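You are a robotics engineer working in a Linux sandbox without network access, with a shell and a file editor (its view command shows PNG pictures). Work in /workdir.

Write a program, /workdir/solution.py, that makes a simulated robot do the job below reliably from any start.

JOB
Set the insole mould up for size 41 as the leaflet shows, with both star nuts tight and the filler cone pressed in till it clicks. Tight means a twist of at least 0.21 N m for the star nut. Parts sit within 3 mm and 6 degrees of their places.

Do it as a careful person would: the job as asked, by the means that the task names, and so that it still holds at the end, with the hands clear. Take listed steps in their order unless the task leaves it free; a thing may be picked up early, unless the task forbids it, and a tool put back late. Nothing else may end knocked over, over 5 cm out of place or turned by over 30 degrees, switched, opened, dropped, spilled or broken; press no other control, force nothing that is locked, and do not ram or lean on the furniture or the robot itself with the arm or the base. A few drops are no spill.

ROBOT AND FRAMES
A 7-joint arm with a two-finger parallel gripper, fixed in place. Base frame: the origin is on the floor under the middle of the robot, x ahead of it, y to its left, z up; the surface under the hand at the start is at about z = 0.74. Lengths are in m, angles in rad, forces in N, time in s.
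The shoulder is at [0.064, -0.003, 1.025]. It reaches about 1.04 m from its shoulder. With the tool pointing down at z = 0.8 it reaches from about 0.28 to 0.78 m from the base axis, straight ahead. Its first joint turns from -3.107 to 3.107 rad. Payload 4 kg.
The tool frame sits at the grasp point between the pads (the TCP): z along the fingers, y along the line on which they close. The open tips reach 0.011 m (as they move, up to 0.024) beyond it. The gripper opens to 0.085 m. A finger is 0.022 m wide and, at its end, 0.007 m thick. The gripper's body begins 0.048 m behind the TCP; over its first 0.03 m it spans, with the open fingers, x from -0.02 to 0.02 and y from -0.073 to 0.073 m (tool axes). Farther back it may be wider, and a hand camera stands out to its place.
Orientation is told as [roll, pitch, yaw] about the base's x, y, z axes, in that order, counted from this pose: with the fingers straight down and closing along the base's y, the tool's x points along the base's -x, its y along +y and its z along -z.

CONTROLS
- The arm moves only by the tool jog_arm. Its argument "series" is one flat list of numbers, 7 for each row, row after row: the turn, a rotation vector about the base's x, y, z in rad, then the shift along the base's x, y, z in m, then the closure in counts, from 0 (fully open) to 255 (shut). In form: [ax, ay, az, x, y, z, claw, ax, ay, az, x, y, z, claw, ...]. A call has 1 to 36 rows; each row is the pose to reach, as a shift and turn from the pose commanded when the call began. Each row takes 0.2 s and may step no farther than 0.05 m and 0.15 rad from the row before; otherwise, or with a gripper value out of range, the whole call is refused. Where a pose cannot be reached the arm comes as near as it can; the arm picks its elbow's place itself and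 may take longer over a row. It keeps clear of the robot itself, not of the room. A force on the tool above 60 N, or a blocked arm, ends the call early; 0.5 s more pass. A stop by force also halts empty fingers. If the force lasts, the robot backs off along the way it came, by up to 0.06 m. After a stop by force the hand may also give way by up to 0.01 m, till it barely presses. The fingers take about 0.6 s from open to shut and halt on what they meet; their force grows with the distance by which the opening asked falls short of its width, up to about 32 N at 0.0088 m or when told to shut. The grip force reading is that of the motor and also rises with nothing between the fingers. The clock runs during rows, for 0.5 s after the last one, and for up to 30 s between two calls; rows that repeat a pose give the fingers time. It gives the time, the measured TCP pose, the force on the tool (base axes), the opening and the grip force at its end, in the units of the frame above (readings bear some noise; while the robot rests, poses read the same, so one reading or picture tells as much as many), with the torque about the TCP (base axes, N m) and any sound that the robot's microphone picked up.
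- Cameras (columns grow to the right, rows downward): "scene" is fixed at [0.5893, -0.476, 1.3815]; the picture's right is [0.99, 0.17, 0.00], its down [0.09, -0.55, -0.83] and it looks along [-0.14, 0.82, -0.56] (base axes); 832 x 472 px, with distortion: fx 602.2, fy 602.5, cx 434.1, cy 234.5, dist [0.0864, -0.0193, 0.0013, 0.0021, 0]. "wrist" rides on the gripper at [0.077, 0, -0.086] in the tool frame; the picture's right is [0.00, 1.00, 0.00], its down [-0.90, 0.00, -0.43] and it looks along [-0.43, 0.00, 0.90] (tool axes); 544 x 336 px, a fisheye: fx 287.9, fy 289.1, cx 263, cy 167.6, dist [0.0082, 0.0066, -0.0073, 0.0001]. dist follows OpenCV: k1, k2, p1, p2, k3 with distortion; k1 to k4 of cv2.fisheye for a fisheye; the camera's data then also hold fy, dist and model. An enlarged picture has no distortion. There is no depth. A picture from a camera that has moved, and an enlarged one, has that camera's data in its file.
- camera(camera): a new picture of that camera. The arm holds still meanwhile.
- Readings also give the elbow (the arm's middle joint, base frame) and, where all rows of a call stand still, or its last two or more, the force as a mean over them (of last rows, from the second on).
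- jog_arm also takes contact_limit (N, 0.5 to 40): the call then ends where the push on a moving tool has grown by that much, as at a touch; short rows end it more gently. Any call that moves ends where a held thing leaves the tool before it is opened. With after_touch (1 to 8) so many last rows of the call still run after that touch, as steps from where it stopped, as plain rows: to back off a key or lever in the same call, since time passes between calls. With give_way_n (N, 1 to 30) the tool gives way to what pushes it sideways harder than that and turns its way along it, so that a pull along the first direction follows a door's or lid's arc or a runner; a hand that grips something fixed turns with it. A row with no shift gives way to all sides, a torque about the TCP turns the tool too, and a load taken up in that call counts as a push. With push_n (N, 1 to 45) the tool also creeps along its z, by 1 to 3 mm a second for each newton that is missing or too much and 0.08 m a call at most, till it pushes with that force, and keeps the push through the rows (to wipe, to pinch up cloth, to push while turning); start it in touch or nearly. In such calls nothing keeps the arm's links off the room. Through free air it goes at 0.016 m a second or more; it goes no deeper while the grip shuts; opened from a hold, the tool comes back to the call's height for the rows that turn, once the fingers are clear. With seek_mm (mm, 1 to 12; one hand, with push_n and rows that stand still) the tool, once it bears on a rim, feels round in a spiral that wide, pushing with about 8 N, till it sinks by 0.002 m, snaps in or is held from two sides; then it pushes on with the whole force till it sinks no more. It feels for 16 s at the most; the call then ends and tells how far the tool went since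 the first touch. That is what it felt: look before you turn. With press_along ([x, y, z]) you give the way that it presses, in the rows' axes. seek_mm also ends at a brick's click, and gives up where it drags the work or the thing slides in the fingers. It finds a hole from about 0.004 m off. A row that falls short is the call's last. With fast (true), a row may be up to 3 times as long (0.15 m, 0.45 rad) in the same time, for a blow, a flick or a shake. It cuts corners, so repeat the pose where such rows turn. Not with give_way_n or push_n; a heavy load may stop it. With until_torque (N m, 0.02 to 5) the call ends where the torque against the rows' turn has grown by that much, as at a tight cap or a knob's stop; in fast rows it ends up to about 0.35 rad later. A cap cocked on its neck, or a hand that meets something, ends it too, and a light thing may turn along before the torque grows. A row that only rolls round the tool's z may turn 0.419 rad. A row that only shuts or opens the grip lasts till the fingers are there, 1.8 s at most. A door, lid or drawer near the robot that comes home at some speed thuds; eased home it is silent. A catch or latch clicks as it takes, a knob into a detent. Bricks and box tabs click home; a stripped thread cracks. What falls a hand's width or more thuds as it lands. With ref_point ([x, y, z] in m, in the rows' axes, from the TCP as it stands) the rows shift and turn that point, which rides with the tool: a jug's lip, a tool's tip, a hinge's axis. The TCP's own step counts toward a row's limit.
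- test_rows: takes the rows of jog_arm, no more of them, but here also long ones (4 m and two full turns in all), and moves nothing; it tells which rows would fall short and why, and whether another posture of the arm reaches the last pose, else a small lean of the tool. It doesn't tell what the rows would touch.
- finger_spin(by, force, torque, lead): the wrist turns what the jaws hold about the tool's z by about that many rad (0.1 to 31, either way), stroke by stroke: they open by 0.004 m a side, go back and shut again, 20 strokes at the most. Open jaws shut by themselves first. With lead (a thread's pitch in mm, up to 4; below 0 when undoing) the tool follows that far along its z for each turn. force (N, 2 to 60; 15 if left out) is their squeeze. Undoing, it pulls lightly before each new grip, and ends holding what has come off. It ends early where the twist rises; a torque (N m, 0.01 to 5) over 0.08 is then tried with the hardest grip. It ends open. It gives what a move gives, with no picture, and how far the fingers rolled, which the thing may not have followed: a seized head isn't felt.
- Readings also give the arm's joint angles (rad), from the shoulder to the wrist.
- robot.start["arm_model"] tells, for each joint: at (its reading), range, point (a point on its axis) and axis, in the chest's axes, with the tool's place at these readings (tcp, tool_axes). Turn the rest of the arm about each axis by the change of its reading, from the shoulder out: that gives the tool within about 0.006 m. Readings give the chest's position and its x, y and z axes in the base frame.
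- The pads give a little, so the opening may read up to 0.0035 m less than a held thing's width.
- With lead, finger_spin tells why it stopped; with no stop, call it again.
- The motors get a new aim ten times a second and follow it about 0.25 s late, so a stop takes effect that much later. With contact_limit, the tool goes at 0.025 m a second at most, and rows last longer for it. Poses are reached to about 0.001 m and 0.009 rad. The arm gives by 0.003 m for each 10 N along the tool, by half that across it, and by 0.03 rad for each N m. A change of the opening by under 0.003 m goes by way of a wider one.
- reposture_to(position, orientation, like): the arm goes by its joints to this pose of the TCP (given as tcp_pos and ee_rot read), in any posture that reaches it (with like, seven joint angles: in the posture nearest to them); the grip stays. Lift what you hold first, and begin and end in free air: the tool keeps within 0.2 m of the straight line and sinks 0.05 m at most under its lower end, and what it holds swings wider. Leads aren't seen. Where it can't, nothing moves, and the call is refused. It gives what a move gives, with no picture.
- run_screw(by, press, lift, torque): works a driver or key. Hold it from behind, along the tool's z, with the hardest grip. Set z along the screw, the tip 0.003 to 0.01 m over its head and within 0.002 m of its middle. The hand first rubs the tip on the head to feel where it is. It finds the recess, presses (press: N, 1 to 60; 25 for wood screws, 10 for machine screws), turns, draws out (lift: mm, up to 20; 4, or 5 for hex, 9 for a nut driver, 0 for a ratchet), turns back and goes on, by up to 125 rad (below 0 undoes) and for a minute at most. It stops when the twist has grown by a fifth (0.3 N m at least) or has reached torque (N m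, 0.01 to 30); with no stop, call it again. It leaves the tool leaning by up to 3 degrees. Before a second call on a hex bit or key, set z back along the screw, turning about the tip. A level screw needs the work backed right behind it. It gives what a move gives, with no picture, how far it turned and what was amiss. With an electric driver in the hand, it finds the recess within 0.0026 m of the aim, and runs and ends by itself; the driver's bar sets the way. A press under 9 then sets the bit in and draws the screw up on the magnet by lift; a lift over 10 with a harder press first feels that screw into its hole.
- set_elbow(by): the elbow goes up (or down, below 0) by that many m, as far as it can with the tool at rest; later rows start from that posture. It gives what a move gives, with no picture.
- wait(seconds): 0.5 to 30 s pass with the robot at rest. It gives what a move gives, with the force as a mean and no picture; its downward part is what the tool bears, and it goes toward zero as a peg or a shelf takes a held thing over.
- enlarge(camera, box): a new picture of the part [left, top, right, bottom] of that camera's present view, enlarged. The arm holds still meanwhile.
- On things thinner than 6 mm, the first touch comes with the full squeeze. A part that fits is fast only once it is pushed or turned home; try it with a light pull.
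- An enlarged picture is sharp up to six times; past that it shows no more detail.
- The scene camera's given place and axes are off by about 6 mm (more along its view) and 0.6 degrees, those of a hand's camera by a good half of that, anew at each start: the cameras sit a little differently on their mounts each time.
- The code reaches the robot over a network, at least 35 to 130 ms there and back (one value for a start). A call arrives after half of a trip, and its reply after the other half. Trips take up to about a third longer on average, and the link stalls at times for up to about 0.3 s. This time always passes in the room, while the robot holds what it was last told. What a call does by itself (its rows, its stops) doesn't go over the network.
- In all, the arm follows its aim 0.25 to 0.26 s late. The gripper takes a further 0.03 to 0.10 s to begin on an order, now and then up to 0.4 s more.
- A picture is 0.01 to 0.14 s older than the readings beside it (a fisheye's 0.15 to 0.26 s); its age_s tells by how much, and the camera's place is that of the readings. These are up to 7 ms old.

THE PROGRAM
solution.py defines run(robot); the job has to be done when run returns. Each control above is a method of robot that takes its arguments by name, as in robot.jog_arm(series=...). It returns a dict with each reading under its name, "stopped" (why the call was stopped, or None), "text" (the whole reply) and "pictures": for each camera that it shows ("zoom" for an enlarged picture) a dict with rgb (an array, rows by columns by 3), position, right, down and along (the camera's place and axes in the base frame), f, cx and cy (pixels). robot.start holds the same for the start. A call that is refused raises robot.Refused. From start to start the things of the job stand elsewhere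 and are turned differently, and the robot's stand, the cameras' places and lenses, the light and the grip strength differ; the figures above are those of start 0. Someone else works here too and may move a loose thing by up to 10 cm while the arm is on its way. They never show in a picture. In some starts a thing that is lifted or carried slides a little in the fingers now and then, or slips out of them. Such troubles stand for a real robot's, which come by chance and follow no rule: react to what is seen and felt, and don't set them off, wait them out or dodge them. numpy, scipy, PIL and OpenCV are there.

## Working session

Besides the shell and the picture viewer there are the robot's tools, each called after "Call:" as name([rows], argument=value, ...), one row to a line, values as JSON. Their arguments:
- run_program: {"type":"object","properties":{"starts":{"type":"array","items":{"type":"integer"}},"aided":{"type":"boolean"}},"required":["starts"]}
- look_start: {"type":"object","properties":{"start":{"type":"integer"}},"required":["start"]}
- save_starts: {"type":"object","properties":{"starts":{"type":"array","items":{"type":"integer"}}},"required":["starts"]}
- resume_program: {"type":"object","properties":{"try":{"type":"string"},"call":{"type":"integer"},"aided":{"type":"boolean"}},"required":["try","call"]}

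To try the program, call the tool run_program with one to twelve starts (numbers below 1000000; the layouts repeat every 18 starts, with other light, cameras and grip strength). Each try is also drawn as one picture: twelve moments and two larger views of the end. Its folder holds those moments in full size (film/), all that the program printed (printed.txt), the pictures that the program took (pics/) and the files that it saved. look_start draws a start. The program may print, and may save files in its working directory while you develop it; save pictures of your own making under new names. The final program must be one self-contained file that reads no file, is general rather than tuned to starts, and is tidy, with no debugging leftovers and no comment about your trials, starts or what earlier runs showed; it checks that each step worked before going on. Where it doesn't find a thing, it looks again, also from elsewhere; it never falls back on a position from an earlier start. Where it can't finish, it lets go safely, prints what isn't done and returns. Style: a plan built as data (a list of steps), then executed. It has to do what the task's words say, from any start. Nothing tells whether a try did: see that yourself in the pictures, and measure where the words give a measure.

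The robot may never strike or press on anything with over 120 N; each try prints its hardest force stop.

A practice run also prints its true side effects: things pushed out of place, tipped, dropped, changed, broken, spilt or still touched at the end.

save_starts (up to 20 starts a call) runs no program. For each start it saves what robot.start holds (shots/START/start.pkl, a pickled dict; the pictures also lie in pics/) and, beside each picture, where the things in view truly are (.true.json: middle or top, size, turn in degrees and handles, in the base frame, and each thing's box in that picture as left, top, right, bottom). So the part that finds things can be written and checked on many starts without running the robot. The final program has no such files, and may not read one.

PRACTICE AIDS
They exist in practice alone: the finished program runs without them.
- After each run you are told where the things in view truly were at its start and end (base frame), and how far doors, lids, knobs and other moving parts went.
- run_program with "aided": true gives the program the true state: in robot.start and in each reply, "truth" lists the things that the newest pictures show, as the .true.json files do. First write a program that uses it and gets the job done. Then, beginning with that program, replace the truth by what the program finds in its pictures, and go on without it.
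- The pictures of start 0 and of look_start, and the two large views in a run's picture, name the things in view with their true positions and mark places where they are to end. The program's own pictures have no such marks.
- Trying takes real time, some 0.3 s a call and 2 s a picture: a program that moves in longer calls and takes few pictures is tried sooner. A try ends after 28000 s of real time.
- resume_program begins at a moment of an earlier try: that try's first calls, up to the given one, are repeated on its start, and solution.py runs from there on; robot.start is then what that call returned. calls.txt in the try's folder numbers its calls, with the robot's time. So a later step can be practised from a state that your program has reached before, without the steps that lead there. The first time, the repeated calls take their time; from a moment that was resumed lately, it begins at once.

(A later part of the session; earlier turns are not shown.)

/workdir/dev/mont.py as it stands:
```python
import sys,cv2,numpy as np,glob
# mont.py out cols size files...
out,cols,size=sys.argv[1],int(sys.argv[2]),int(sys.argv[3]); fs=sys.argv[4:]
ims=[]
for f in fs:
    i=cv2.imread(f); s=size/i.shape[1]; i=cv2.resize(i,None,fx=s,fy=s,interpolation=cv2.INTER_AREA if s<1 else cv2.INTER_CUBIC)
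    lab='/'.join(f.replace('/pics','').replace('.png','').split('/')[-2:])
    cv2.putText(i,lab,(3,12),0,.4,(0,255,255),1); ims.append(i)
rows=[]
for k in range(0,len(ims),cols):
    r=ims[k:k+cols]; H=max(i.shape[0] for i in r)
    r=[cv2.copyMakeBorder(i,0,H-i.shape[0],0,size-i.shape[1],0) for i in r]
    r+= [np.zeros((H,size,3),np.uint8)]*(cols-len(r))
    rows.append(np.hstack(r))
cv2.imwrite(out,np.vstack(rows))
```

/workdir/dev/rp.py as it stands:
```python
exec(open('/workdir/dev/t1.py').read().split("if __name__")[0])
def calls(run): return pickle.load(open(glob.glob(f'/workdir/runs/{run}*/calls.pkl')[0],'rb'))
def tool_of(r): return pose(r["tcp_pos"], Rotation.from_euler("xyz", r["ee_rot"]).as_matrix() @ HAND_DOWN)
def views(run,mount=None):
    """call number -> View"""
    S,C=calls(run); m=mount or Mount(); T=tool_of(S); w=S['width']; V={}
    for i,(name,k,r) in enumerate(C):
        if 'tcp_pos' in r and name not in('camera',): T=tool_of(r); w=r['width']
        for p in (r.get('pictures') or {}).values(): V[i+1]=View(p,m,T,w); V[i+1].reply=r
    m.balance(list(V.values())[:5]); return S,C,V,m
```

```bash
cd /workdir && cat dev/t1.py dev/t4.py dev/p1.py dev/q2.py | head -220; ls; ls shots | head -50; du -sh runs; df -h . | tail -1
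```

```text
exec(open('/workdir/dev/lib.py').read())
KIND={'heel core':HEEL,'arch core':ARCH,'gold size plug':PLUG,'ball core':BALL,'toe core':TOE,'star nut':NUT,'filler cone':CONE,'clear mould plate':PLATE,'guide pin':PIN,'insole mould':MOULD,'mould parts board':PARTS_BOARD,'mould lid board':LID_BOARD}
def draw(v,kind,frame,im=None,floor=0):
    im=v.rgb.copy() if im is None else im
    P,A,R=kind.edges(frame,v.eye)
    for p,r,q in zip(v.project(P),R,P):
        if q[2]>floor: cv2.circle(im,(int(round(p[0])),int(round(p[1]))),2 if v.focal[0]>700 else 1 if v.focal[0]>300 else 0,[(0,255,255),(255,255,0),(255,0,255),(255,0,255)][r],-1)
    return im
def label(im,t,size=400):
    im=cv2.resize(im,(size,int(size*im.shape[0]/im.shape[1])),interpolation=cv2.INTER_AREA); cv2.putText(im,t,(3,14),0,.45,(255,255,255),1); return im
def setup(n):
    L=load(n); m=Mount(); V=[View(p,m,T) for T,p in L['survey']]; m.balance(V)
    C=[(t,View(p,m,T)) for t,T,p in L['close']]
    t,v=[c for c in C if c[0]['name']=='insole mould'][0]
    F=tframe(t); F[2,3]=.74
    F,s=fit(MOULD,F,V+[v],RESTING,np.array([12,8,5,3,2,1,1])*MM,calibrate=True)
    return L,m,V,C,F,s,t
if __name__=='__main__':
  for n in LOGS:
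    t0=time.time(); L,m,V,C,F,s,t=setup(n); print(n,m.offsets[:3]*1e3,m.offsets[3:]/DEG,s,(F[:2,3]-t['centre'][:2])*1e3,round(heading(F[:,0])/DEG-t['yaw'],2),round(time.time()-t0,1))
exec(open('/workdir/dev/t1.py').read().split("if __name__")[0])
DEBUG=len(sys.argv)>1
NAME={v:k for k,v in KIND.items()}; NAME[LEAFLET]='mould leaflet'
ims=[]
for n in LOGS:
    if len(sys.argv)>1 and str(n) not in sys.argv[1:]: continue
    t0=time.time(); L=load(n); m=Mount(); V=[View(p,m,T) for T,p in L['survey']]; m.balance(V); TT=truth(n); out=[]
    def err(K,p,yaw=None):
        c=[t for t in TT if t['name']==NAME[K]]
        if not c: return '?'
        t=min(c,key=lambda t:length(p[:2]-t['centre'][:2])); return '%.0f'%(length(p[:2]-t['centre'][:2])*1e3)+('' if yaw is None else '/%.0f'%((yaw/DEG-t['yaw']+180)%360-180))
    found=[]
    for K in (LEAFLET,MOULD,PARTS_BOARD,LID_BOARD):
        th=find_fixture(K,V,found)
        if th: found.append(th); p=th.position if K is not LEAFLET else carry(th.frame@inverse(LEAFLET_STANCE),[0,.096,0]); out.append(K.name[:5]+' '+err(K,p,heading(th.frame[:,0])))
        else: out.append(K.name+' MISSING')
    out.append('plate '+','.join(err(PLATE,f[:3,3],heading(f[:,0])) for f in search_pattern(PLATE,V,found[:2],2)))
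    ch=Chart(V,BENCH_MIDDLE+Z*.756,.56,2.5*MM,found[:1]); ch2=Chart(V,BENCH_MIDDLE+Z*.756,.56,2.5*MM,found[:2])
    for K in (HEEL,ARCH,PLUG,BALL,TOE,CONE,NUT):
        out.append(K.name.split()[-2 if K in(HEEL,ARCH,BALL,TOE,PLUG) else -1]+' '+','.join('%.1f@'%s+err(K,p) for s,p in colour_spots(K,ch2 if K is NUT else ch)[:4 if K is NUT else 2]))
    print(n,' | '.join(out),'%.1fs'%(time.time()-t0))
exec(open('/workdir/dev/t1.py').read().split("if __name__")[0])
KIND['grey size plug']=SPARE_PLUG
class Fake(Worker):
    def __init__(s): pass
for n in ([int(a) for a in sys.argv[1:]] or LOGS):
    L,m,V,C,F,s,t=setup(n); S=pickle.load(open(f'shots/{n}/start.pkl','rb'))
    w=Fake(); w.reach=Reach(S); w.bench=Bench(w.reach.shoulder); w.arm=type('A',(),{'aim':w.reach.join(.8,.5,.9,np.pi,0,0)})
    b=w.bench; b.things=[find_fixture(LEAFLET,V),Thing(MOULD,F)]; b.chart=Chart(V,BENCH_MIDDLE+BENCH_Z*Z,.56,4*MM)
    for t in truth(n):
        K=KIND.get(t['name'])
        if K in (PARTS_BOARD,LID_BOARD) and not b.all(K): G=tframe(t); G[2,3]=.74; b.things.append(Thing(K,G))
    out=[]
    for t in sorted(truth(n),key=lambda t:'plate' not in t['name']):
        K=KIND.get(t['name'])
        if K and K not in FIXTURES:
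            G=tframe(t); G[2,3]=t['foot_top_z'][0]+K.height(G)
            c=[v for u,v in C if u['name']==t['name'] and length(np.array(u['centre'])-t['centre'])<.003]
            if c:
                t0=time.time(); H,q=recognise(K,c[0],np.array(t['centre'])+.005,.015,b.ground(None)); e=length(H[:3,3]-t['centre'])
                if q<.6 or e>.005 or K.sign and abs((heading(H[:,0])/DEG-t['yaw']+180)%360-180)>5: out.append(f"!{K.name} q{q:.2f} e{e*1e3:.0f} y{heading(H[:,0])/DEG-t['yaw']:.0f} {time.time()-t0:.1f}s")
                if t['tilt'] not in (0,180): G=H
            b.things.append(Thing(K,G,1))
    for _,act,seat in PLAN[1:]:
        p=w.loose_part(seat.kind); t0=time.time(); o=seat.kind.name.split()[0 if 'core' in seat.kind.name else 1][:4]
        for k in range(4):
            try: mv,d=w.choose_move(p,seat,k<3)
            except Setback: o+=' NONE'; break
            a=p.frame@inverse(mv.grip); g=mv.goal@inverse(mv.grip)
            o+=f" {'' if d else 'S'}{mv.cost:.1f}/w{mv.width*1e3:.0f}"+(f"/{angle_between(a[:3,2],-Z)/DEG:.0f}>{angle_between(g[:3,2],-Z)/DEG:.0f}" if min(-a[2,2],-g[2,2])<.999 else '')
            p.frame=mv.goal
            if d: break
            if angle_between(p.frame[:3,2]*np.sign(p.frame[2,2]),Z)<.8: R=turn_onto(p.frame[:3,2]*np.sign(p.frame[2,2]),Z)@p.frame[:3,:3]; p.frame=pose((*p.position[:2],.74+p.kind.height(R)),R)
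        p.seat=inverse(F)@p.frame
        out.append(o+(f" {time.time()-t0:.0f}s" if time.time()-t0>3 else ''))
    print(n,' | '.join(out),flush=True)
exec(open('/workdir/dev/rp.py').read())
for run in ('018_start38','018_start42','018_start45'):
    S,C,V,m=views(run); O=inverse(tool_of(S))@camera_frame(S['pictures']['wrist'])
    t=[t for t in S['truth'] if t['name']=='insole mould'][0]; F=tframe(t); F[2,3]=.74
    vs=list(V.values()); close=vs[5:9]
    for mode in ('stated','tool'):
      if mode=='tool':
        for v in vs: v.stated=v.tool@O
      for use,name,play in ((close+vs[1:4],'all',RESTING),(close,'close',RESTING),(close,'close z',RESTING+[0,0,.005,.01,.01,0])):
        m.offsets=np.zeros(6); G,s=fit(MOULD,F,use,play,np.array([12,8,5,3,2,1,1,1])*MM,calibrate=True)
        per=[fit(MOULD,G,[v],RESTING,FINE) for v in close+vs[2:3]]
        print(run,mode,name,'s%.2f'%s,m.offsets[:3]*1e3,m.offsets[3:]/DEG,(G[:3,3]-F[:3,3])*1e3,'|',*[f"{(H[:2,3]-G[:2,3])*1e3}{s:.2f}" for H,s in per])
dev
pics
runs
shots
solution.py
src
start0
0
1
10
11
12
13
14
15
16
17
18
19
2
20
21
22
23
24
25
26
27
28
29
3
30
31
32
33
34
35
36
37
4
5
6
7
8
9
779M	runs
/dev/vda        252G  2.3G   79G   3% /
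```

```bash
cd /workdir && cut -c1-220 runs/018_start42/trace.txt | head -150
```

```text
   0 #0 survey
  34 #20  fit calibrate mould s0.84 d [ 2.2 -4.5 -0. ] [ 0.  -0.  -0.4] err[ -0.5  -0.3 -27. ] y-56 t0
  34 #20  mount [-3.   3.8  2.7] [-0.1  0.   0. ] (421.5 459.7 740.0 y-55.7 t0.0)
  34 #20  fit calibrate leaflet s0.92 d [ 0.9 -5.3  0. ] [ 0.   0.  -0.3] err[-19.2 -15.4  -0.6] y-48 t0
  34 #20  fit calibrate parts board s0.97 d [-1.3 -4.4  0. ] [-0. -0. -0.] err[-1.1  0.3 -9. ] y-45 t0
  34 #20  fit calibrate lid board s0.78 d [ 4.2 -4.   0. ] [-0.  0. -0.] err[ -1.9  -1.1 -11. ] y-47 t0
  34 #20  examine size plug 41(537.5 82.5 756.0 y0.0 t0.0) [537.5  82.5 756. ]
  38 #22   recognise size plug 41 q0.77 (535.4 84.1 767.0 y136.0 t90.0) err[-0.6  1.1  2. ] y-45 t0
  38 #22   -> examine True
  38 #22  examine filler cone(455.0 90.0 756.0 y0.0 t0.0) [455.  90. 756.]
  40 #24   recognise filler cone q0.95 (457.3 84.6 764.5 y-0.3 t0.0) err[-0.7 -0.4  0.5] y-51 t0
  40 #24   -> examine True
  40 #24  examine size plug 43(494.0 130.3 768.0 y0.0 t0.0) [494.  130.3 768. ]
  42 #26   recognise size plug 43 q0.65 (492.4 126.0 765.0 y135.6 t0.0) err[-1.6 -0.   0. ] y-45 t0
  42 #26   -> examine True
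  42 #26  examine guide pin(674.2 240.1 768.0 y0.0 t0.0) [674.2 240.1 768. ]
  45 #28   recognise guide pin q0.78 (672.8 234.9 767.5 y-1.0 t0.0) err[-1.2 -0.1  0.5] y135 t0
  45 #28   -> examine True
  45 #28  examine ball core(510.0 210.0 756.0 y0.0 t0.0) [510. 210. 756.]
  48 #30   recognise ball core q0.93 (510.6 207.0 765.0 y135.2 t0.0) err[-0.4  0.   0. ] y-45 t0
  48 #30   -> examine True
  48 #30  examine guide pin(603.5 310.7 768.0 y0.0 t0.0) [603.5 310.7 768. ]
  50 #32   recognise guide pin q0.74 (602.3 305.7 767.5 y0.1 t0.0) err[-0.7 -0.3  0.5] y135 t0
  50 #32   -> examine True
  50 #32  examine arch core(617.5 380.0 756.0 y0.0 t0.0) [617.5 380.  756. ]
  53 #34   recognise arch core q0.89 (620.6 370.0 750.5 y132.1 t90.0) err[-0.4  0.   0.5] y132 t90
  53 #34   -> examine True
  53 #34  examine heel core(342.5 272.5 756.0 y0.0 t0.0) [342.5 272.5 756. ]
  57 #36   recognise heel core q0.90 (338.8 269.8 747.0 y-0.3 t0.0) err[-0.2 -0.2  0. ] y-115 t0
  57 #36   -> examine True
  57 #36  examine toe core(232.5 362.5 756.0 y0.0 t0.0) [232.5 362.5 756. ]
  59 #38   recognise toe core q0.87 (235.7 359.0 747.0 y0.8 t0.0) err[-0.3 -0.   0. ] y56 t0
  59 #38   -> examine True
  59 #38  examine star nut(297.5 640.0 756.0 y0.0 t0.0) [297.5 640.  756. ]
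  62 #40   recognise star nut q0.86 (294.0 635.3 758.5 y26.6 t0.0) err[-1.  -0.7  0.5] y26 t0
  62 #40   -> examine True
  62 #40  examine star nut(147.5 572.5 756.0 y0.0 t0.0) [147.5 572.5 756. ]
  66 #42   recognise star nut q0.87 (151.2 566.8 758.5 y5.6 t0.0) err[-0.8 -0.2  0.5] y126 t0
  66 #42   -> examine True
  66 #42  examine clear plate(111.0 685.0 780.0 y0.0 t0.0) [111. 685. 780.]
  69 #44   recognise clear plate q0.88 (114.5 680.0 782.7 y42.9 t1.4) err[-0.5  1.  -0.3] y43 t0
  69 #44   -> examine True
  69 #44 choose_move arch core(620.6 370.0 750.5 y132.1 t90.0) arch core True
  69 #44 PRINT setback: there is no way to grip the arch core
  69 #44 free_hand
  69 #44 locate arch core(620.6 370.0 750.5 y132.1 t90.0)
  69 #44  examine arch core(620.6 370.0 750.5 y132.1 t90.0) [620.6 370.  750.5]
  76 #46   recognise arch core q0.87 (620.6 370.0 750.5 y131.6 t90.0) err[-0.4  0.   0.5] y132 t90
  76 #46   -> examine True
  76 #46 choose_move arch core(620.6 370.0 750.5 y131.6 t90.0) arch core True
  76 #46 PRINT setback: there is no way to grip the arch core
  76 #46 free_hand
  76 #46 locate arch core(620.6 370.0 750.5 y131.6 t90.0)
  76 #46  examine arch core(620.6 370.0 750.5 y131.6 t90.0) [620.6 370.  750.5]
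  79 #48   recognise arch core q0.87 (620.6 370.2 750.5 y132.0 t90.0) err[-0.4  0.2  0.5] y132 t90
  79 #48   -> examine True
  79 #48 choose_move arch core(620.6 370.2 750.5 y132.0 t90.0) arch core True
  79 #48 PRINT setback: there is no way to grip the arch core
  79 #48 free_hand
  79 #48 locate arch core(620.6 370.2 750.5 y132.0 t90.0)
  79 #48  examine arch core(620.6 370.2 750.5 y132.0 t90.0) [620.6 370.2 750.5]
  82 #50   recognise arch core q0.86 (620.7 370.0 750.5 y132.1 t90.0) err[-0.3 -0.   0.5] y132 t90
  82 #50   -> examine True
  82 #50 choose_move arch core(620.7 370.0 750.5 y132.1 t90.0) arch core True
  82 #50 PRINT setback: there is no way to grip the arch core
  82 #50 free_hand
  82 #50 locate arch core(620.7 370.0 750.5 y132.1 t90.0)
  82 #50  examine arch core(620.7 370.0 750.5 y132.1 t90.0) [620.7 370.  750.5]
  84 #52   recognise arch core q0.85 (620.7 370.0 750.5 y132.1 t90.0) err[-0.3 -0.   0.5] y132 t90
  84 #52   -> examine True
  84 #52 choose_move arch core(620.7 370.0 750.5 y132.1 t90.0) arch core True
  84 #52 PRINT setback: there is no way to grip the arch core
  84 #52 free_hand
  84 #52 PRINT not done: put in the arch core; put in the heel core; put in the size 41 plug; put in the toe core; put in the ball core; put in the first guide pin; put in the second guide pin; lay the clear plate on; ti
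```

View /workdir/start0/pics/000_scene.png

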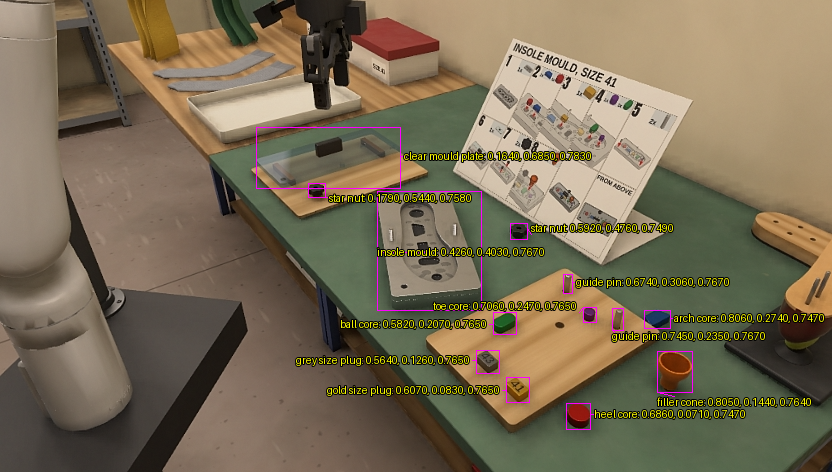

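```bash
cd /workdir && ls runs/018_start42 | head -40; python3 dev/mont.py dev/v/a.png 3 500 runs/018_start42/o034_*.jpg runs/018_start42/o046_*.jpg runs/018_start42/o022_*.jpg
```

```text
calls.pkl
calls.txt
film
film.png
o020_1.jpg
o022_2.jpg
o024_3.jpg
o026_4.jpg
o028_5.jpg
o030_6.jpg
o032_7.jpg
o034_8.jpg
o036_9.jpg
o038_10.jpg
o040_11.jpg
o042_12.jpg
o044_13.jpg
o046_14.jpg
o048_15.jpg
o050_16.jpg
o052_17.jpg
pics
printed.txt
solution.py
trace.txt
```

View /workdir/dev/v/a.png

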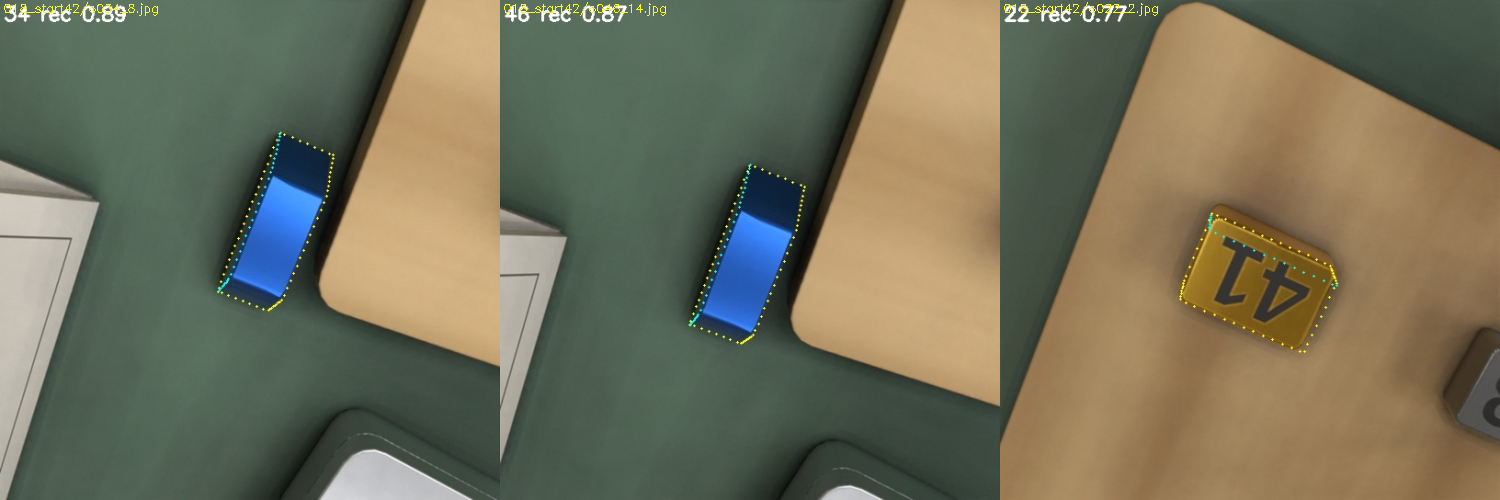

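```bash
cd /workdir && cut -c1-250 runs/018_start45/trace.txt | sed -n 42,200p
```

```text
  69 #44   -> examine True
  69 #44 choose_move arch core(715.9 310.2 747.0 y-95.7 t0.0) arch core True
  69 #44  -> choose_move [Move(c0.75 w21 lean>5 goal(322.2 506.0 761.0 y-45.7 t0.0)) True]
  69 #44 pick arch core(715.9 310.2 747.0 y-95.7 t0.0) Move(c0.75 w21 lean>5 goal(322.2 506.0 761.0 y-45.7 t0.0))
  80 #47  confirm arch core(715.9 310.2 747.0 y-95.7 t0.0)
  80 #48   fit confirm arch core s0.87 d [ 0.2  0.3 -0. ] [ 0.  -0.  -0.4] err[0.  0.4 0. ] y-96 t0
  80 #48   fit confirm arch core s0.85 d [-0.2  0.5 -1.1] [ 1.4  2.9 -0. ] err[-0.3  0.6 -1.1] y-96 t0
  80 #48   fit confirm arch core s0.83 d [0. 0. 0.] [0. 0. 0.] err[0.  0.4 0. ] y-96 t0
  80 #48   -> confirm True
  84 #51  settle 1 [ 0.2  0.1 -0.1] [ 3.9  1.6 -4.6] w34.4
  87 #53  -> pick True
  87 #53 hover (322.2 506.0 761.0 y-45.7 t0.0) 0.0050
  95 #56  fit measure_grip arch core s0.78 d [0.2 0.  0.1] [ 0.  -0.1  0. ] err[-0.6  1.1  0.3] y-46 t0
  95 #56  fit measure_grip arch core s0.83 d [0.1 0.1 0.5] [ 0.  -1.6 -0. ] err[-0.5  1.1 -0.1] y-46 t0
  99 #59  settle 3 [-0.3  0.2  0.1] [ 7.3 -8.2  0.6] w20.8
  99 #59 check_mould [arch core(321.9 506.1 771.1 y-45.7 t0.6)]
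  99 #60  fit check_mould mould s0.74 d [ 0.5  0.2 -0. ] [-0.  -0.   0.2] err[  0.2   1.  -27. ] y-46 t0
  99 #60  -> check_mould True
  99 #60 insert (322.2 506.0 761.0 y-45.7 t0.0) 0.0050
  99 #60  lower (322.2 506.0 761.0 y-45.7 t0.0)
 101 #61   * jog_arm {'contact_limit': 3} stopped in row 5: the force on the tool changed by as much as was asked; the commanded pos  [323.2 504.  786.4] F [-0.2, -0.5, 0.6] w20.8
 101 #61   -> lower 0.0004
 101 #61 let_go
 104 #64 sits arch core(322.2 506.0 761.0 y-45.7 t0.0) .
 104 #64  fit sits arch core s0.97 d [ 0.1  0.4 -0. ] [0. 0. 0.] err[ 0.2  1.4 -0. ] y-46 t0
 104 #64  -> sits True
 104 #64 choose_move heel core(219.1 443.1 747.0 y-0.4 t0.0) heel core True
 104 #64  -> choose_move [Move(c1.22 w28 lean>10 goal(285.7 548.6 761.0 y-30.7 t0.0)) True]
 104 #64 pick heel core(219.1 443.1 747.0 y-0.4 t0.0) Move(c1.22 w28 lean>10 goal(285.7 548.6 761.0 y-30.7 t0.0))
 112 #67  confirm heel core(219.1 443.1 747.0 y-0.4 t0.0)
 112 #68   fit confirm heel core s0.92 d [ 0.1  0.2 -0. ] [-0.   0.   0.5] err[0.3 0.3 0. ] y97 t0
 112 #68   fit confirm heel core s0.96 d [-0.   0.  -1.3] [-0.4  1.1 -0.3] err[ 0.1  0.2 -1.3] y97 t0
 112 #68   fit confirm heel core s0.88 d [0. 0. 0.] [0. 0. 0.] err[0.3 0.3 0. ] y97 t0
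 112 #68   -> confirm True
 119 #73  settle 3 [ 0.4  0.3 -0.1] [-0.5  3.  -5. ] w40.6
 121 #75  -> pick True
 121 #75 hover (285.7 548.6 761.0 y-30.7 t0.0) 0.0050
 126 #78  fit measure_grip heel core s0.85 d [-0.   0.   0.1] [0.  0.1 0. ] err[ 0.4  0.4 -0.9] y66 t0
 126 #78  fit measure_grip heel core s1.00 d [-1.3  0.3  1.9] [ 0.  -0.6  0. ] err[ 0.1 -0.6 -2.9] y66 t0
 131 #82  settle 4 [-0.1  0.   0.3] [ 1.8 -3.1  5.2] w28.0
 131 #82 check_mould [heel core(285.5 548.6 771.3 y-30.4 t0.2)]
 131 #83  fit check_mould mould s0.70 d [ 0.5 -0.  -0. ] [ 0. -0.  0.] err[  0.2   0.8 -27. ] y-46 t0
 131 #83  -> check_mould True
 131 #83 insert (285.7 548.6 761.0 y-30.7 t0.0) 0.0050
 131 #83  lower (285.7 548.6 761.0 y-30.7 t0.0)
 133 #84   * jog_arm {'contact_limit': 3} stopped in row 5: the force on the tool changed by as much as was asked; the commanded pos  [286.2 551.9 791.3] F [0.1, 0.3, 0.0] w28.0
 133 #84   -> lower 0.0030
 140 #85  * jog_arm {'push_n': 8, 'seek_mm': 4, 'press_along': [0, 0, -1]} stopped in row 3: it sank and bears again, or is held from two sides; the commanded pose i the tool went since the first touch: [0.0002, -0.0035, -0.0051] [286.5 548.5 786. ] 
 140 #85 let_go
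 143 #88 sits heel core(285.7 548.6 761.0 y-30.7 t0.0) .
 143 #88  fit sits heel core s1.00 d [ 0.6 -0.3 -0. ] [ 0.  -0.   1.1] err[0.3 0.3 0. ] y66 t0
 143 #88  -> sits True
 143 #88 choose_move size plug 41(486.7 119.2 767.0 y137.6 t90.0) size plug 41 True
 143 #88  -> choose_move [Move(c1.58 w26 lean>35 goal(568.0 36.0 750.6 y167.6 t30.0)) False]
 143 #88 pick size plug 41(486.7 119.2 767.0 y137.6 t90.0) Move(c1.58 w26 lean>35 goal(568.0 36.0 750.6 y167.6 t30.0))
 150 #91  confirm size plug 41(486.7 119.2 767.0 y137.6 t90.0)
 150 #92   fit confirm size plug 41 s0.58 d [ 0.6  0.2 -0. ] [0.  0.  2.8] err[0.3 1.4 2. ] y-43 t0
 150 #92   fit confirm size plug 41 s0.72 d [ 0.8  1.2 -4.6] [3.2 2.  0.6] err[ 0.5  2.4 -2.6] y-43 t0
 150 #92   fit confirm size plug 41 s0.61 d [0. 0. 0.] [0. 0. 0.] err[ 0.5  2.4 -2.6] y-43 t0
 150 #92   -> confirm True
 150 #92  -> pick False
 150 #92 choose_move size plug 41(487.5 120.4 762.4 y138.2 t91.1) size plug 41 True
 150 #92  -> choose_move [Move(c1.96 w26 lean>41 goal(568.0 36.0 750.9 y165.0 t30.0)) False]
 150 #92 pick size plug 41(487.5 120.4 762.4 y138.2 t91.1) Move(c1.96 w26 lean>41 goal(568.0 36.0 750.9 y165.0 t30.0))
 152 #93  confirm size plug 41(487.5 120.4 762.4 y138.2 t91.1)
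 152 #94   fit confirm size plug 41 s0.66 d [-0.3 -0.3  0. ] [-0.   0.   0.2] err[ 0.2  2.  -2.6] y-43 t0
 152 #94   fit confirm size plug 41 s0.76 d [-0.4 -0.4  1.3] [-0.7  3.   0. ] err[ 0.1  1.9 -1.4] y-43 t0
 152 #94   fit confirm size plug 41 s0.68 d [0. 0. 0.] [0. 0. 0.] err[ 0.1  1.9 -1.4] y-43 t0
 152 #94   -> confirm True
 160 #100  settle 4 [ 0.2  0.2 -0.1] [-2.2  0.9  0.2] w38.7
 163 #102  -> pick True
 163 #102 put_down (568.0 36.0 750.9 y165.0 t30.0)
 163 #102  hover (568.0 36.0 750.9 y165.0 t30.0) .
 171 #105   fit measure_grip size plug 41 s0.59 d [ 0.1 -0.   0. ] [-0.  0.  0.] err[-1.  -0.5 -2.4] y-11 t58
 171 #105   fit measure_grip size plug 41 s0.74 d [ 0. -0.  1.] [-0.1 -2.6  0.6] err[-1.2 -1.2 -3.1] y-11 t58
 175 #108   settle 3 [-0.1  0.3 -0.2] [-3.1 -2.4 -4.9] w26.3
 175 #108  lower (568.0 36.0 750.9 y165.0 t30.0) 2
 176 #109   -> lower -0.0027
 176 #109  let_go
 179 #111 locate size plug 41(567.7 36.4 748.2 y164.8 t29.7)
 180 #112  examine size plug 41(567.7 36.4 748.2 y164.8 t29.7) [567.7  36.4 748.2]
 183 #114   recognise size plug 41 q0.80 (570.1 45.0 749.0 y168.4 t90.0) err[0.1 1.  0. ] y-12 t90
 183 #114   -> examine True
 183 #114 choose_move size plug 41(570.1 45.0 749.0 y168.4 t90.0) size plug 41 True
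 183 #114  -> choose_move [Move(c1.56 w26 lean>30 goal(572.0 40.0 750.6 y168.4 t30.0)) False]
 183 #114 pick size plug 41(570.1 45.0 749.0 y168.4 t90.0) Move(c1.56 w26 lean>30 goal(572.0 40.0 750.6 y168.4 t30.0))
 188 #116  confirm size plug 41(570.1 45.0 749.0 y168.4 t90.0)
 188 #117   fit confirm size plug 41 s0.90 d [ 0.  -0.1 -0. ] [-0.   0.   0.1] err[0.1 0.9 0. ] y-12 t90
 188 #117   fit confirm size plug 41 s0.95 d [-0.1 -0.3 -1.7] [-0.8  0.4 -0.1] err[-0.   0.7 -1.7] y-12 t90
 188 #117   fit confirm size plug 41 s0.94 d [0. 0. 0.] [0. 0. 0.] err[0.1 0.9 0. ] y-12 t90
 188 #117   -> confirm True
 192 #120  settle 1 [0.2 0.1 0.4] [ 2.5 -4.9 -1.9] w38.5
 195 #122  -> pick True
 195 #122 put_down (572.0 40.0 750.6 y168.4 t30.0)
 195 #122  hover (572.0 40.0 750.6 y168.4 t30.0) .
 200 #125   fit measure_grip size plug 41 s0.82 d [-0.1  0.  -0. ] [ 0.  -0.6 -0. ] err[ 0.2  0.  -1. ] y-12 t150
 200 #125   fit measure_grip size plug 41 s0.60 d [-1.9 -0.   3.3] [-0.  -0.1  0. ] err[-0.4 -3.1 -3. ] y-12 t150
 202 #126   settle 1 [ 0.2  0.2 -0.5] [ 2.2 -2.2  3.8] w25.8
 202 #126  lower (572.0 40.0 750.6 y168.4 t30.0) 2
 203 #127   * jog_arm {'contact_limit': 2} stopped in row 3: the force on the tool changed by as much as was asked; the commanded pos  [574.2  52.1 770.2] F [-0.1, -0.8, 0.9] w25.8
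 203 #127   -> lower -0.0002
 203 #127  let_go
 206 #129 locate size plug 41(572.0 40.6 750.4 y168.7 t30.1)
 208 #130  examine size plug 41(572.0 40.6 750.4 y168.7 t30.1) [572.   40.6 750.4]
 210 #132   recognise size plug 41 q0.99 (572.5 43.4 747.0 y166.8 t180.0) err[-0.5  0.4  0. ] y-14 t180
 210 #132   -> examine True
 210 #132 choose_move size plug 41(572.5 43.4 747.0 y166.8 t180.0) size plug 41 False
 210 #132  -> choose_move [Move(c5.23 w18 lean>53 goal(572.0 40.0 753.0 y76.8 t90.0)) False]
 210 #132 pick size plug 41(572.5 43.4 747.0 y166.8 t180.0) Move(c5.23 w18 lean>53 goal(572.0 40.0 753.0 y76.8 t90.0))
 218 #135  confirm size plug 41(572.5 43.4 747.0 y166.8 t180.0)
 218 #136   fit confirm size plug 41 s0.77 d [-0.1 -0.3 -0. ] [-0. -0. -2.] err[-0.6  0.1  0. ] y-14 t180
 218 #136   fit confirm size plug 41 s0.89 d [-0.2 -0.3 -0.8] [-0.3  0.5 -0.4] err[-0.7  0.1 -0.8] y-14 t180
 218 #136   fit confirm size plug 41 s0.78 d [0. 0. 0.] [0. 0. 0.] err[-0.7  0.1 -0.8] y-14 t180
 218 #136   -> confirm True
 226 #142  settle 4 [0.6 0.4 0.4] [2.8 1.9 0.5] w31.4
 229 #144  -> pick True
 229 #144 put_down (572.0 40.0 753.0 y76.8 t90.0)
 229 #144  hover (572.0 40.0 753.0 y76.8 t90.0) .
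 238 #147   fit measure_grip size plug 41 s0.59 d [-0.7 -0.  -0.6] [ 0. -0. -0.] err[ 0.3  0.3 -0.4] y50 t89
 238 #147   fit measure_grip size plug 41 s1.00 d [-3.  -0.   1.8] [ 0.  -0.5 -0. ] err[ 0.1 -0.3 -3.6] y50 t89
 241 #149   settle 2 [-0.1 -0.2 -0.1] [-1.   1.9  3. ] w18.0
 241 #149  lower (572.0 40.0 753.0 y76.8 t90.0) 2
 242 #150   -> lower -0.0036
 242 #150  let_go
 245 #152 locate size plug 41(571.6 39.8 749.4 y-128.6 t89.8)
 246 #153  examine size plug 41(571.6 39.8 749.4 y-128.6 t89.8) [571.6  39.8 749.4]
 249 #155   recognise size plug 41 q0.67 (571.8 40.8 753.0 y75.7 t90.0) err[-0.2  0.8  0. ] y77 t90
 249 #155   -> examine True
 249 #155 choose_move size plug 41(571.8 40.8 753.0 y75.7 t90.0) size plug 41 False
 249 #155  -> choose_move [Move(c2.24 w18 lean>38 goal(360.3 467.7 761.0 y-45.7 t0.0)) True]
 249 #155 pick size plug 41(571.8 40.8 753.0 y75.7 t90.0) Move(c2.24 w18 lean>38 goal(360.3 467.7 761.0 y-45.7 t0.0))
 256 #158  confirm size plug 41(571.8 40.8 753.0 y75.7 t90.0)
 256 #159   fit confirm size plug 41 s0.82 d [-0.1 -0.1 -0. ] [ 0.  -0.   0.6] err[-0.2  0.7  0. ] y77 t90
 256 #159   fit confirm size plug 41 s0.81 d [ 0.  -0.  -0.3] [ 0.4 -1.3  0.5] err[-0.2  0.8 -0.3] y77 t90
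 256 #159   fit confirm size plug 41 s0.79 d [0. 0. 0.] [0. 0. 0.] err[-0.2  0.7  0. ] y77 t90
 256 #159   -> confirm True
 259 #161  settle 0 [0.2 0.1 0. ] [ 0.5 -4.6  1.9] w31.0
 262 #163  -> pick True
 262 #163 hover (360.3 467.7 761.0 y-45.7 t0.0) 0.0050
 277 #167  fit measure_grip size plug 41 s0.18 d [0.1 0.  0.1] [0.  0.1 0. ] err[0.3 0.1 1.1] y134 t180
 277 #167  fit measure_grip size plug 41 s0.80 d [0.1 0.2 3.8] [ 0.  -0.4  0.3] err[ 2.  -1.4 -1.8] y134 t180
 281 #170  settle 3 [-0.   0.2  0.2] [ 4.1 -5.  -3.6] w18.0
 281 #170 check_mould [size plug 41(360.3 467.9 771.2 y-45.9 t0.4)]
 281 #171  fit check_mould mould s0.54 d [-1.1  0.1 -0. ] [-0.  -0.  -0.2] err[ -1.4   1.  -27. ] y-46 t0
 281 #171  -> check_mould True
 281 #171 insert (360.3 467.7 761.0 y-45.7 t0.0) 0.0050
 281 #171  lower (360.3 467.7 761.0 y-45.7 t0.0)
 283 #172   * jog_arm {'contact_limit': 3} stopped in row 5: the force on the tool changed by as much as was asked; the commanded pos  [348.8 479.3 793.1] F [-0.2, -0.5, 0.5] w18.0
 283 #172   -> lower 0.0028
 300 #173  * jog_arm {'push_n': 8, 'seek_mm': 4, 'press_along': [0, 0, -1]} None the tool went since the first touch: [0.0025, -0.003, -0.005] [351.1 476.1 787.9] F [0.6, 3.0, 4.7] w18.0
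 300 #173 let_go
 303 #176 sits size plug 41(360.3 467.7 761.0 y-45.7 t0.0) .
 303 #176  fit sits size plug 41 s0.90 d [-1.2  1.3 -0. ] [ 0.   0.  -1.9] err[-1.8  3.  -0. ] y133 t180
 303 #176  -> sits False
 303 #176 PRINT setback: the size plug 41 does not sit in its place
 303 #176 free_hand
 303 #176 locate size plug 41(360.3 467.7 761.0 y-45.7 t0.0)
 305 #177  examine size plug 41(360.3 467.7 761.0 y-45.7 t0.0) [360.3 467.7 761. ]
 308 #179   recognise size plug 41 q0.60 (359.9 470.9 772.0 y43.5 t90.0) err[-1.1  4.9 11. ] y133 t180
```

```bash
cd /workdir && cut -c1-250 runs/018_start45/trace.txt | sed -n 200,520p | grep -E "measure_grip|lower|jog_arm|sits|PRINT|check_mould m|spin|refind" | cut -c1-230 | head -120
```

```text
 359 #203   fit measure_grip size plug 41 s0.43 d [-0.5 -0.  -0.3] [-0. -0. -0.] err[ 0.4  1.1 -0.4] y-61 t91
 359 #203   fit measure_grip size plug 41 s0.93 d [-2.1 -0.1  0.9] [ 0.  -0.8 -0.5] err[ 0.2  1.3 -2.3] y-61 t91
 364 #207  lower (644.0 116.0 753.0 y-76.0 t90.0) 2
 366 #208   * jog_arm {'contact_limit': 2} stopped in row 3: the force on the tool changed by as much as was asked; the commanded pos  [649.9  88.7 763.4] F [0.4, 0.4, 0.2] w18.1
 366 #208   -> lower -0.0026
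 410 #230  fit measure_grip size plug 41 s0.54 d [0.1 0.  0.1] [ 0.  -0.1  0. ] err[ 1.4 -1.7  0.2] y-46 t1
 410 #230  fit measure_grip size plug 41 s0.86 d [0.9 0.2 2.4] [ 0.1 -1.5  0.1] err[ 2.3 -2.3 -1.9] y-46 t1
 414 #234  fit check_mould mould s0.57 d [-2.4  0.7 -0. ] [-0.  -0.  -0.8] err[ -2.7   1.5 -27. ] y-46 t0
 414 #234 refind_mould
 426 #238  fit refind_mould mould s0.74 d [0.  0.1 0. ] [ 0.  0. -0.] err[ -0.3   0.9 -27. ] y-46 t0
 438 #242  fit measure_grip size plug 41 s0.84 d [0.3 0.  0.2] [0.  0.2 0. ] err[ 2.4 -1.5 -2. ] y-46 t1
 438 #242  fit measure_grip size plug 41 s0.87 d [-0.6  0.1  1.9] [ 0.1 -0.3  0. ] err[ 3.8 -2.7 -2.6] y-46 t1
 441 #244  lower (360.3 467.8 761.0 y-45.7 t0.0)
 442 #245   * jog_arm {'contact_limit': 3} stopped in row 5: the force on the tool changed by as much as was asked; the commanded pos  [349.9 477.6 791.7] F [-0.1, -1.3, -0.2] w17.9
 442 #245   -> lower 0.0029
 447 #246  * jog_arm {'push_n': 8, 'seek_mm': 4, 'press_along': [0, 0, -1]} stopped in row 3: it sank and bears again, or is held from two sides; the commanded pose i the tool went since the first touch: [0.0018, -0.0025, -0.0052]
 450 #249 sits size plug 41(360.3 467.8 761.0 y-45.7 t0.0) .
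 450 #249  fit sits size plug 41 s0.81 d [-2.3  1.9 -0. ] [ 0.   0.  -0.8] err[-1.9  2.7  0. ] y-45 t0
 450 #249  -> sits False
 450 #249 PRINT setback: the size plug 41 does not sit in its place
 476 #267  fit measure_grip size plug 41 s0.68 d [-0.4  0.  -0.2] [-0.  -0.1  0. ] err[ 0.2 -0.2 -4.4] y-46 t12
 476 #267  fit measure_grip size plug 41 s0.95 d [-0.9  0.1 -0.1] [-0.  10.2  0. ] err[ 0.7 -0.5 -4.6] y-46 t12
 477 #269  fit check_mould mould s0.67 d [-0.8  1.  -0. ] [-0.  -0.   0.2] err[ -1.   2. -27.] y-46 t0
 477 #269  lower (360.3 467.8 761.0 y-45.7 t0.0)
 479 #270   * jog_arm {'contact_limit': 3} stopped in row 5: the force on the tool changed by as much as was asked; the commanded pos  [359.4 469.5 790.5] F [-0.7, -0.4, 1.7] w17.9
 479 #270   -> lower 0.0005
 482 #273 sits size plug 41(360.3 467.8 761.0 y-45.7 t0.0) .
 482 #273  fit sits size plug 41 s0.64 d [ 0.3  0.6 -0. ] [ 0.   0.  -1.5] err[ 1.6 -0.6 -3. ] y-47 t14
 482 #273  -> sits True
 501 #286  fit measure_grip toe core s0.67 d [0.1 0.  0. ] [ 0. -0.  0.] err[-0.7  0.3 -0.1] y170 t1
 501 #286  fit measure_grip toe core s0.71 d [-0.3  0.1  0.8] [ 0.   0.6 -0. ] err[-0.4  0.  -0.8] y170 t1
 504 #289  fit check_mould mould s0.92 d [ 0.2 -0.3 -0. ] [ 0.  0. -0.] err[ -0.1   0.7 -27. ] y-46 t0
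 504 #289  lower (430.3 410.4 761.0 y-0.7 t0.0)
 506 #290   * jog_arm {'contact_limit': 3} stopped in row 5: the force on the tool changed by as much as was asked; the commanded pos  [429.9 409.9 789.1] F [0.0, 0.4, 0.1] w16.7
 506 #290   -> lower 0.0038
 523 #291  * jog_arm {'push_n': 8, 'seek_mm': 4, 'press_along': [0, 0, -1]} None the tool went since the first touch: [-0.0001, -0.0006, 0.0] [429.8 409.4 785. ] F [-3.2, 2.8, 7.9] w16.7
 527 #294 sits toe core(430.3 410.4 761.0 y-0.7 t0.0) .
 527 #294  fit sits toe core s0.98 d [-0.5 -0.1 -0. ] [0.  0.  0.2] err[-0.1  1.3  0. ] y172 t0
 527 #294  -> sits True
 544 #305  fit measure_grip ball core s0.95 d [-0.2  0.  -0.2] [-0.  -0.4  0. ] err[ 0.2 -0.1 -1.8] y-46 t1
 544 #305  fit measure_grip ball core s1.00 d [-0.9 -0.   0.6] [-0.  -1.6  0. ] err[-0.3 -0.5 -2.6] y-46 t1
 547 #308  fit check_mould mould s0.82 d [ 0.1 -0.6  0. ] [0. 0. 0.] err[ -0.1   0.3 -27. ] y-46 t0
 547 #308  lower (394.6 438.4 761.0 y134.3 t0.0)
 548 #309   * jog_arm {'contact_limit': 3} stopped in row 5: the force on the tool changed by as much as was asked; the commanded pos  [395.  438.7 787.5] F [-1.5, -1.5, 1.6] w20.0
 548 #309   -> lower 0.0027
 555 #310  * jog_arm {'push_n': 8, 'seek_mm': 4, 'press_along': [0, 0, -1]} stopped in row 3: it sank and bears again, or is held from two sides; the commanded pose i the tool went since the first touch: [-0.0003, -0.0004, -0.004]
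 558 #313 sits ball core(394.6 438.4 761.0 y134.3 t0.0) .
 558 #313  fit sits ball core s0.97 d [ 0.6  0.2 -0. ] [ 0.  -0.   0.2] err[1.2 0.6 0. ] y-46 t0
 558 #313  -> sits True
 579 #326  fit measure_grip guide pin s0.90 d [ 0.3 -0.   0.1] [ 0.   0.2 -0. ] err[-0.   0.6 -0.6] y139 t0
 579 #326  fit measure_grip guide pin s0.90 d [ 1.   0.  -0.7] [ 0.  0. -0.] err[0.5 1.1 0.2] y139 t0
 580 #328  fit check_mould mould s0.99 d [ 0.8  0.4 -0. ] [ 0.  -0.   0.2] err[  0.5   1.4 -27. ] y-46 t0
 580 #328  lower (224.8 539.6 776.5 y-0.7 t0.0)
 582 #329   * jog_arm {'contact_limit': 3} stopped in row 5: the force on the tool changed by as much as was asked; the commanded pos  [225.6 539.8 810.4] F [-0.1, -0.8, -0.1] w9.9
 582 #329   -> lower 0.0131
 585 #330  * jog_arm {'push_n': 8, 'seek_mm': 4, 'press_along': [0, 0, -1]} stopped in row 3: it sank and bears again, or is held from two sides; the commanded pose i the tool went since the first touch: [-0.0002, -0.0002, -0.013]
 588 #333 sits guide pin(224.8 539.6 776.5 y-0.7 t0.0) .
 588 #333  fit sits guide pin s0.92 d [0.8 0.2 0. ] [-0.   0.  -0.6] err[0.6 0.8 0.5] y139 t0
 588 #333  -> sits True
 611 #348  fit measure_grip guide pin s0.93 d [ 0.1 -0.   0.1] [ 0.  0. -0.] err[ 0.8  1.  -0.1] y134 t0
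 611 #348  fit measure_grip guide pin s0.95 d [ 0.8 -0.1 -0.7] [ 0.  -0.3 -0. ] err[1.2 1.5 0.7] y134 t0
 613 #350  fit check_mould mould s0.96 d [ 0.1 -0.3  0. ] [0.  0.  0.1] err[ -0.2   0.6 -27. ] y-46 t0
 613 #350  lower (409.0 350.5 776.5 y-0.7 t0.0)
 614 #351   * jog_arm {'contact_limit': 3} stopped in row 4: the force on the tool changed by as much as was asked; the commanded pos  [409.7 350.9 809.8] F [0.0, -0.9, 0.6] w9.9
 614 #351   -> lower 0.0129
 632 #352  * jog_arm {'push_n': 8, 'seek_mm': 4, 'press_along': [0, 0, -1]} None the tool went since the first touch: [0.0007, -0.0007, -0.0001] [410.1 349.9 796.5] F [-4.4, 2.4, 7.3] w9.9
 636 #355 sits guide pin(409.0 350.5 776.5 y-0.7 t0.0) .
 636 #355  fit sits guide pin s0.88 d [ 0.3 -0.3  0. ] [-0.  -0.   2.1] err[0.3 0.2 0.5] y138 t0
 636 #355  -> sits True
 661 #369  fit measure_grip clear plate s0.46 d [-0.4 -0.  -0.2] [-0.   0.1  0.1] err[ 0.2 -0.3 -1.5] y-45 t1
 661 #369  fit measure_grip clear plate s0.54 d [-0.3 -0.2 -1.7] [ 0.  -0.5  0.3] err[ 0.4 -0.1  0. ] y-45 t1
 663 #371  fit check_mould mould s1.00 d [ 0.4 -0.8 -0. ] [0.  0.  0.1] err[  0.1   0.2 -27. ] y-46 t0
 663 #371  lower (352.7 479.9 789.0 y-45.7 t0.0)
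 666 #372   * jog_arm {'contact_limit': 3} stopped in row 10: the force on the tool changed by as much as was asked; the commanded po  [352.7 478.7 817.4] F [0.1, -0.5, -5.6] w16.1
 666 #372   -> lower 0.0108
 683 #373  * jog_arm {'push_n': 8, 'seek_mm': 4, 'press_along': [0, 0, -1]} None the tool went since the first touch: [0.0013, 0.0002, -0.0046] [354.4 479.7 805.9] F [-6.6, -5.8, 5.8] w16.1
 687 #376 sits clear plate(352.7 479.9 789.0 y-45.7 t0.0) .
 687 #376  fit sits clear plate s0.53 d [ 1.1 -0.6 -0. ] [-0.  -0.  -0.1] err[ 0.8 -0.7  0. ] y-46 t0
 687 #376  -> sits True
 708 #388  fit measure_grip star nut s0.79 d [0.2 0.  0.2] [ 0.  -0.2  0. ] err[ 0.4  0.5 -0. ] y74 t1
 708 #388  fit measure_grip star nut s0.93 d [-1.3  0.1  1.9] [-0.  -2.   0.2] err[ 0.1 -1.  -1.7] y74 t1
 713 #393  fit check_mould mould s0.90 d [ 1.5 -1.4 -0. ] [ 0.  -0.  -0.1] err[  1.2  -0.5 -27. ] y-46 t0
 713 #393 refind_mould
 723 #397  fit refind_mould mould s0.93 d [-0.3  0.1  0. ] [0. 0. 0.] err[ -0.6   1.  -27. ] y-46 t0
 730 #400  fit measure_grip star nut s0.90 d [-0.2 -0.  -0.1] [-0.   0.1  0. ] err[ 0.4 -1.1 -2.1] y74 t2
 730 #400  fit measure_grip star nut s0.98 d [-1.  -0.1  0.7] [-0.1 -0.5  0.1] err[ 0.1 -1.8 -3. ] y74 t2
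 732 #402  lower (311.6 440.2 795.8 y14.3 t0.0)
 734 #403   * jog_arm {'contact_limit': 3} stopped in row 5: the force on the tool changed by as much as was asked; the commanded pos  [312.  441.4 821.7] F [0.4, -0.1, 0.0] w27.9
 734 #403   -> lower 0.0058
 738 #404  * jog_arm {'push_n': 8, 'seek_mm': 4, 'press_along': [0, 0, -1]} stopped in row 3: it sank and bears again, or is held from two sides; the commanded pose i the tool went since the first touch: [-0.0002, -0.0024, -0.008]
 804 #405 * finger_spin {'by': 25, 'lead': 1.25, 'torque': 0.3} None fingers rolled: 16.406 [311.  438.5 810.5] F [-0.2, 0.8, -1.0] w42.2
 877 #406 * finger_spin {'by': 25, 'lead': 1.25, 'torque': 0.3} None fingers rolled: 15.708 [311.7 438.7 807.4] F [0.0, -0.4, -0.4] w42.2
 916 #407 * finger_spin {'by': 25, 'lead': 1.25, 'torque': 0.3} the twist at the wrist rose to the torque asked for fingers rolled: 5.62 [311.3 439.  806.2] F [-0.4, -0.5, 0.3] w42.2
 919 #410 sits star nut(311.6 440.2 788.5 y-9.7 t0.0) .
 919 #410  fit sits star nut s0.77 d [-0.1 -1.2  0. ] [0. 0. 3.] err[-0.5  0.1  0.5] y53 t0
 919 #410  -> sits True
 961 #426  fit measure_grip star nut s0.73 d [0.1 0.  0. ] [ 0.  0. -0.] err[ 0.2  0.2 -0.7] y135 t2
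 961 #426  fit measure_grip star nut s0.95 d [-2.3  0.3  2.6] [ 0.  -2.4  0. ] err[ 0.5  2.5 -3.3] y135 t2
 963 #429  fit check_mould mould s1.00 d [-0.1 -1.1 -0. ] [ 0.   0.  -0.1] err[ -0.7  -0.1 -27. ] y-46 t0
 963 #429  lower (393.2 519.9 795.8 y14.3 t0.0)
 965 #430   * jog_arm {'contact_limit': 3} stopped in row 5: the force on the tool changed by as much as was asked; the commanded pos  [393.2 519.  821.3] F [0.7, 0.5, -0.2] w28.2
 965 #430   -> lower 0.0048
 972 #431  * jog_arm {'push_n': 8, 'seek_mm': 4, 'press_along': [0, 0, -1]} stopped in row 3: it sank and bears again, or is held from two sides; the commanded pose i the tool went since the first touch: [0.0, 0.0, -0.0001] [394.1
1031 #432 * finger_spin {'by': 25, 'lead': 1.25, 'torque': 0.3} None fingers rolled: 12.741 [393.9 518.7 810.9] F [0.5, 0.1, 0.4] w41.9
1105 #433 * finger_spin {'by': 25, 'lead': 1.25, 'torque': 0.3} None fingers rolled: 15.708 [393.9 519.3 807.9] F [0.8, 0.4, 0.3] w41.9
1167 #434 * finger_spin {'by': 25, 'lead': 1.25, 'torque': 0.3} the twist at the wrist rose to the torque asked for fingers rolled: 9.634 [393.4 518.4 806.1] F [0.5, 1.0, 0.0] w41.9
1170 #437 sits star nut(393.2 519.9 788.5 y-15.7 t0.0) .
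1170 #437  fit sits star nut s0.76 d [ 0.9 -0.4  0. ] [-0.   0.   2.5] err[0.1 1.4 0.5] y107 t0
1170 #437  -> sits True
```

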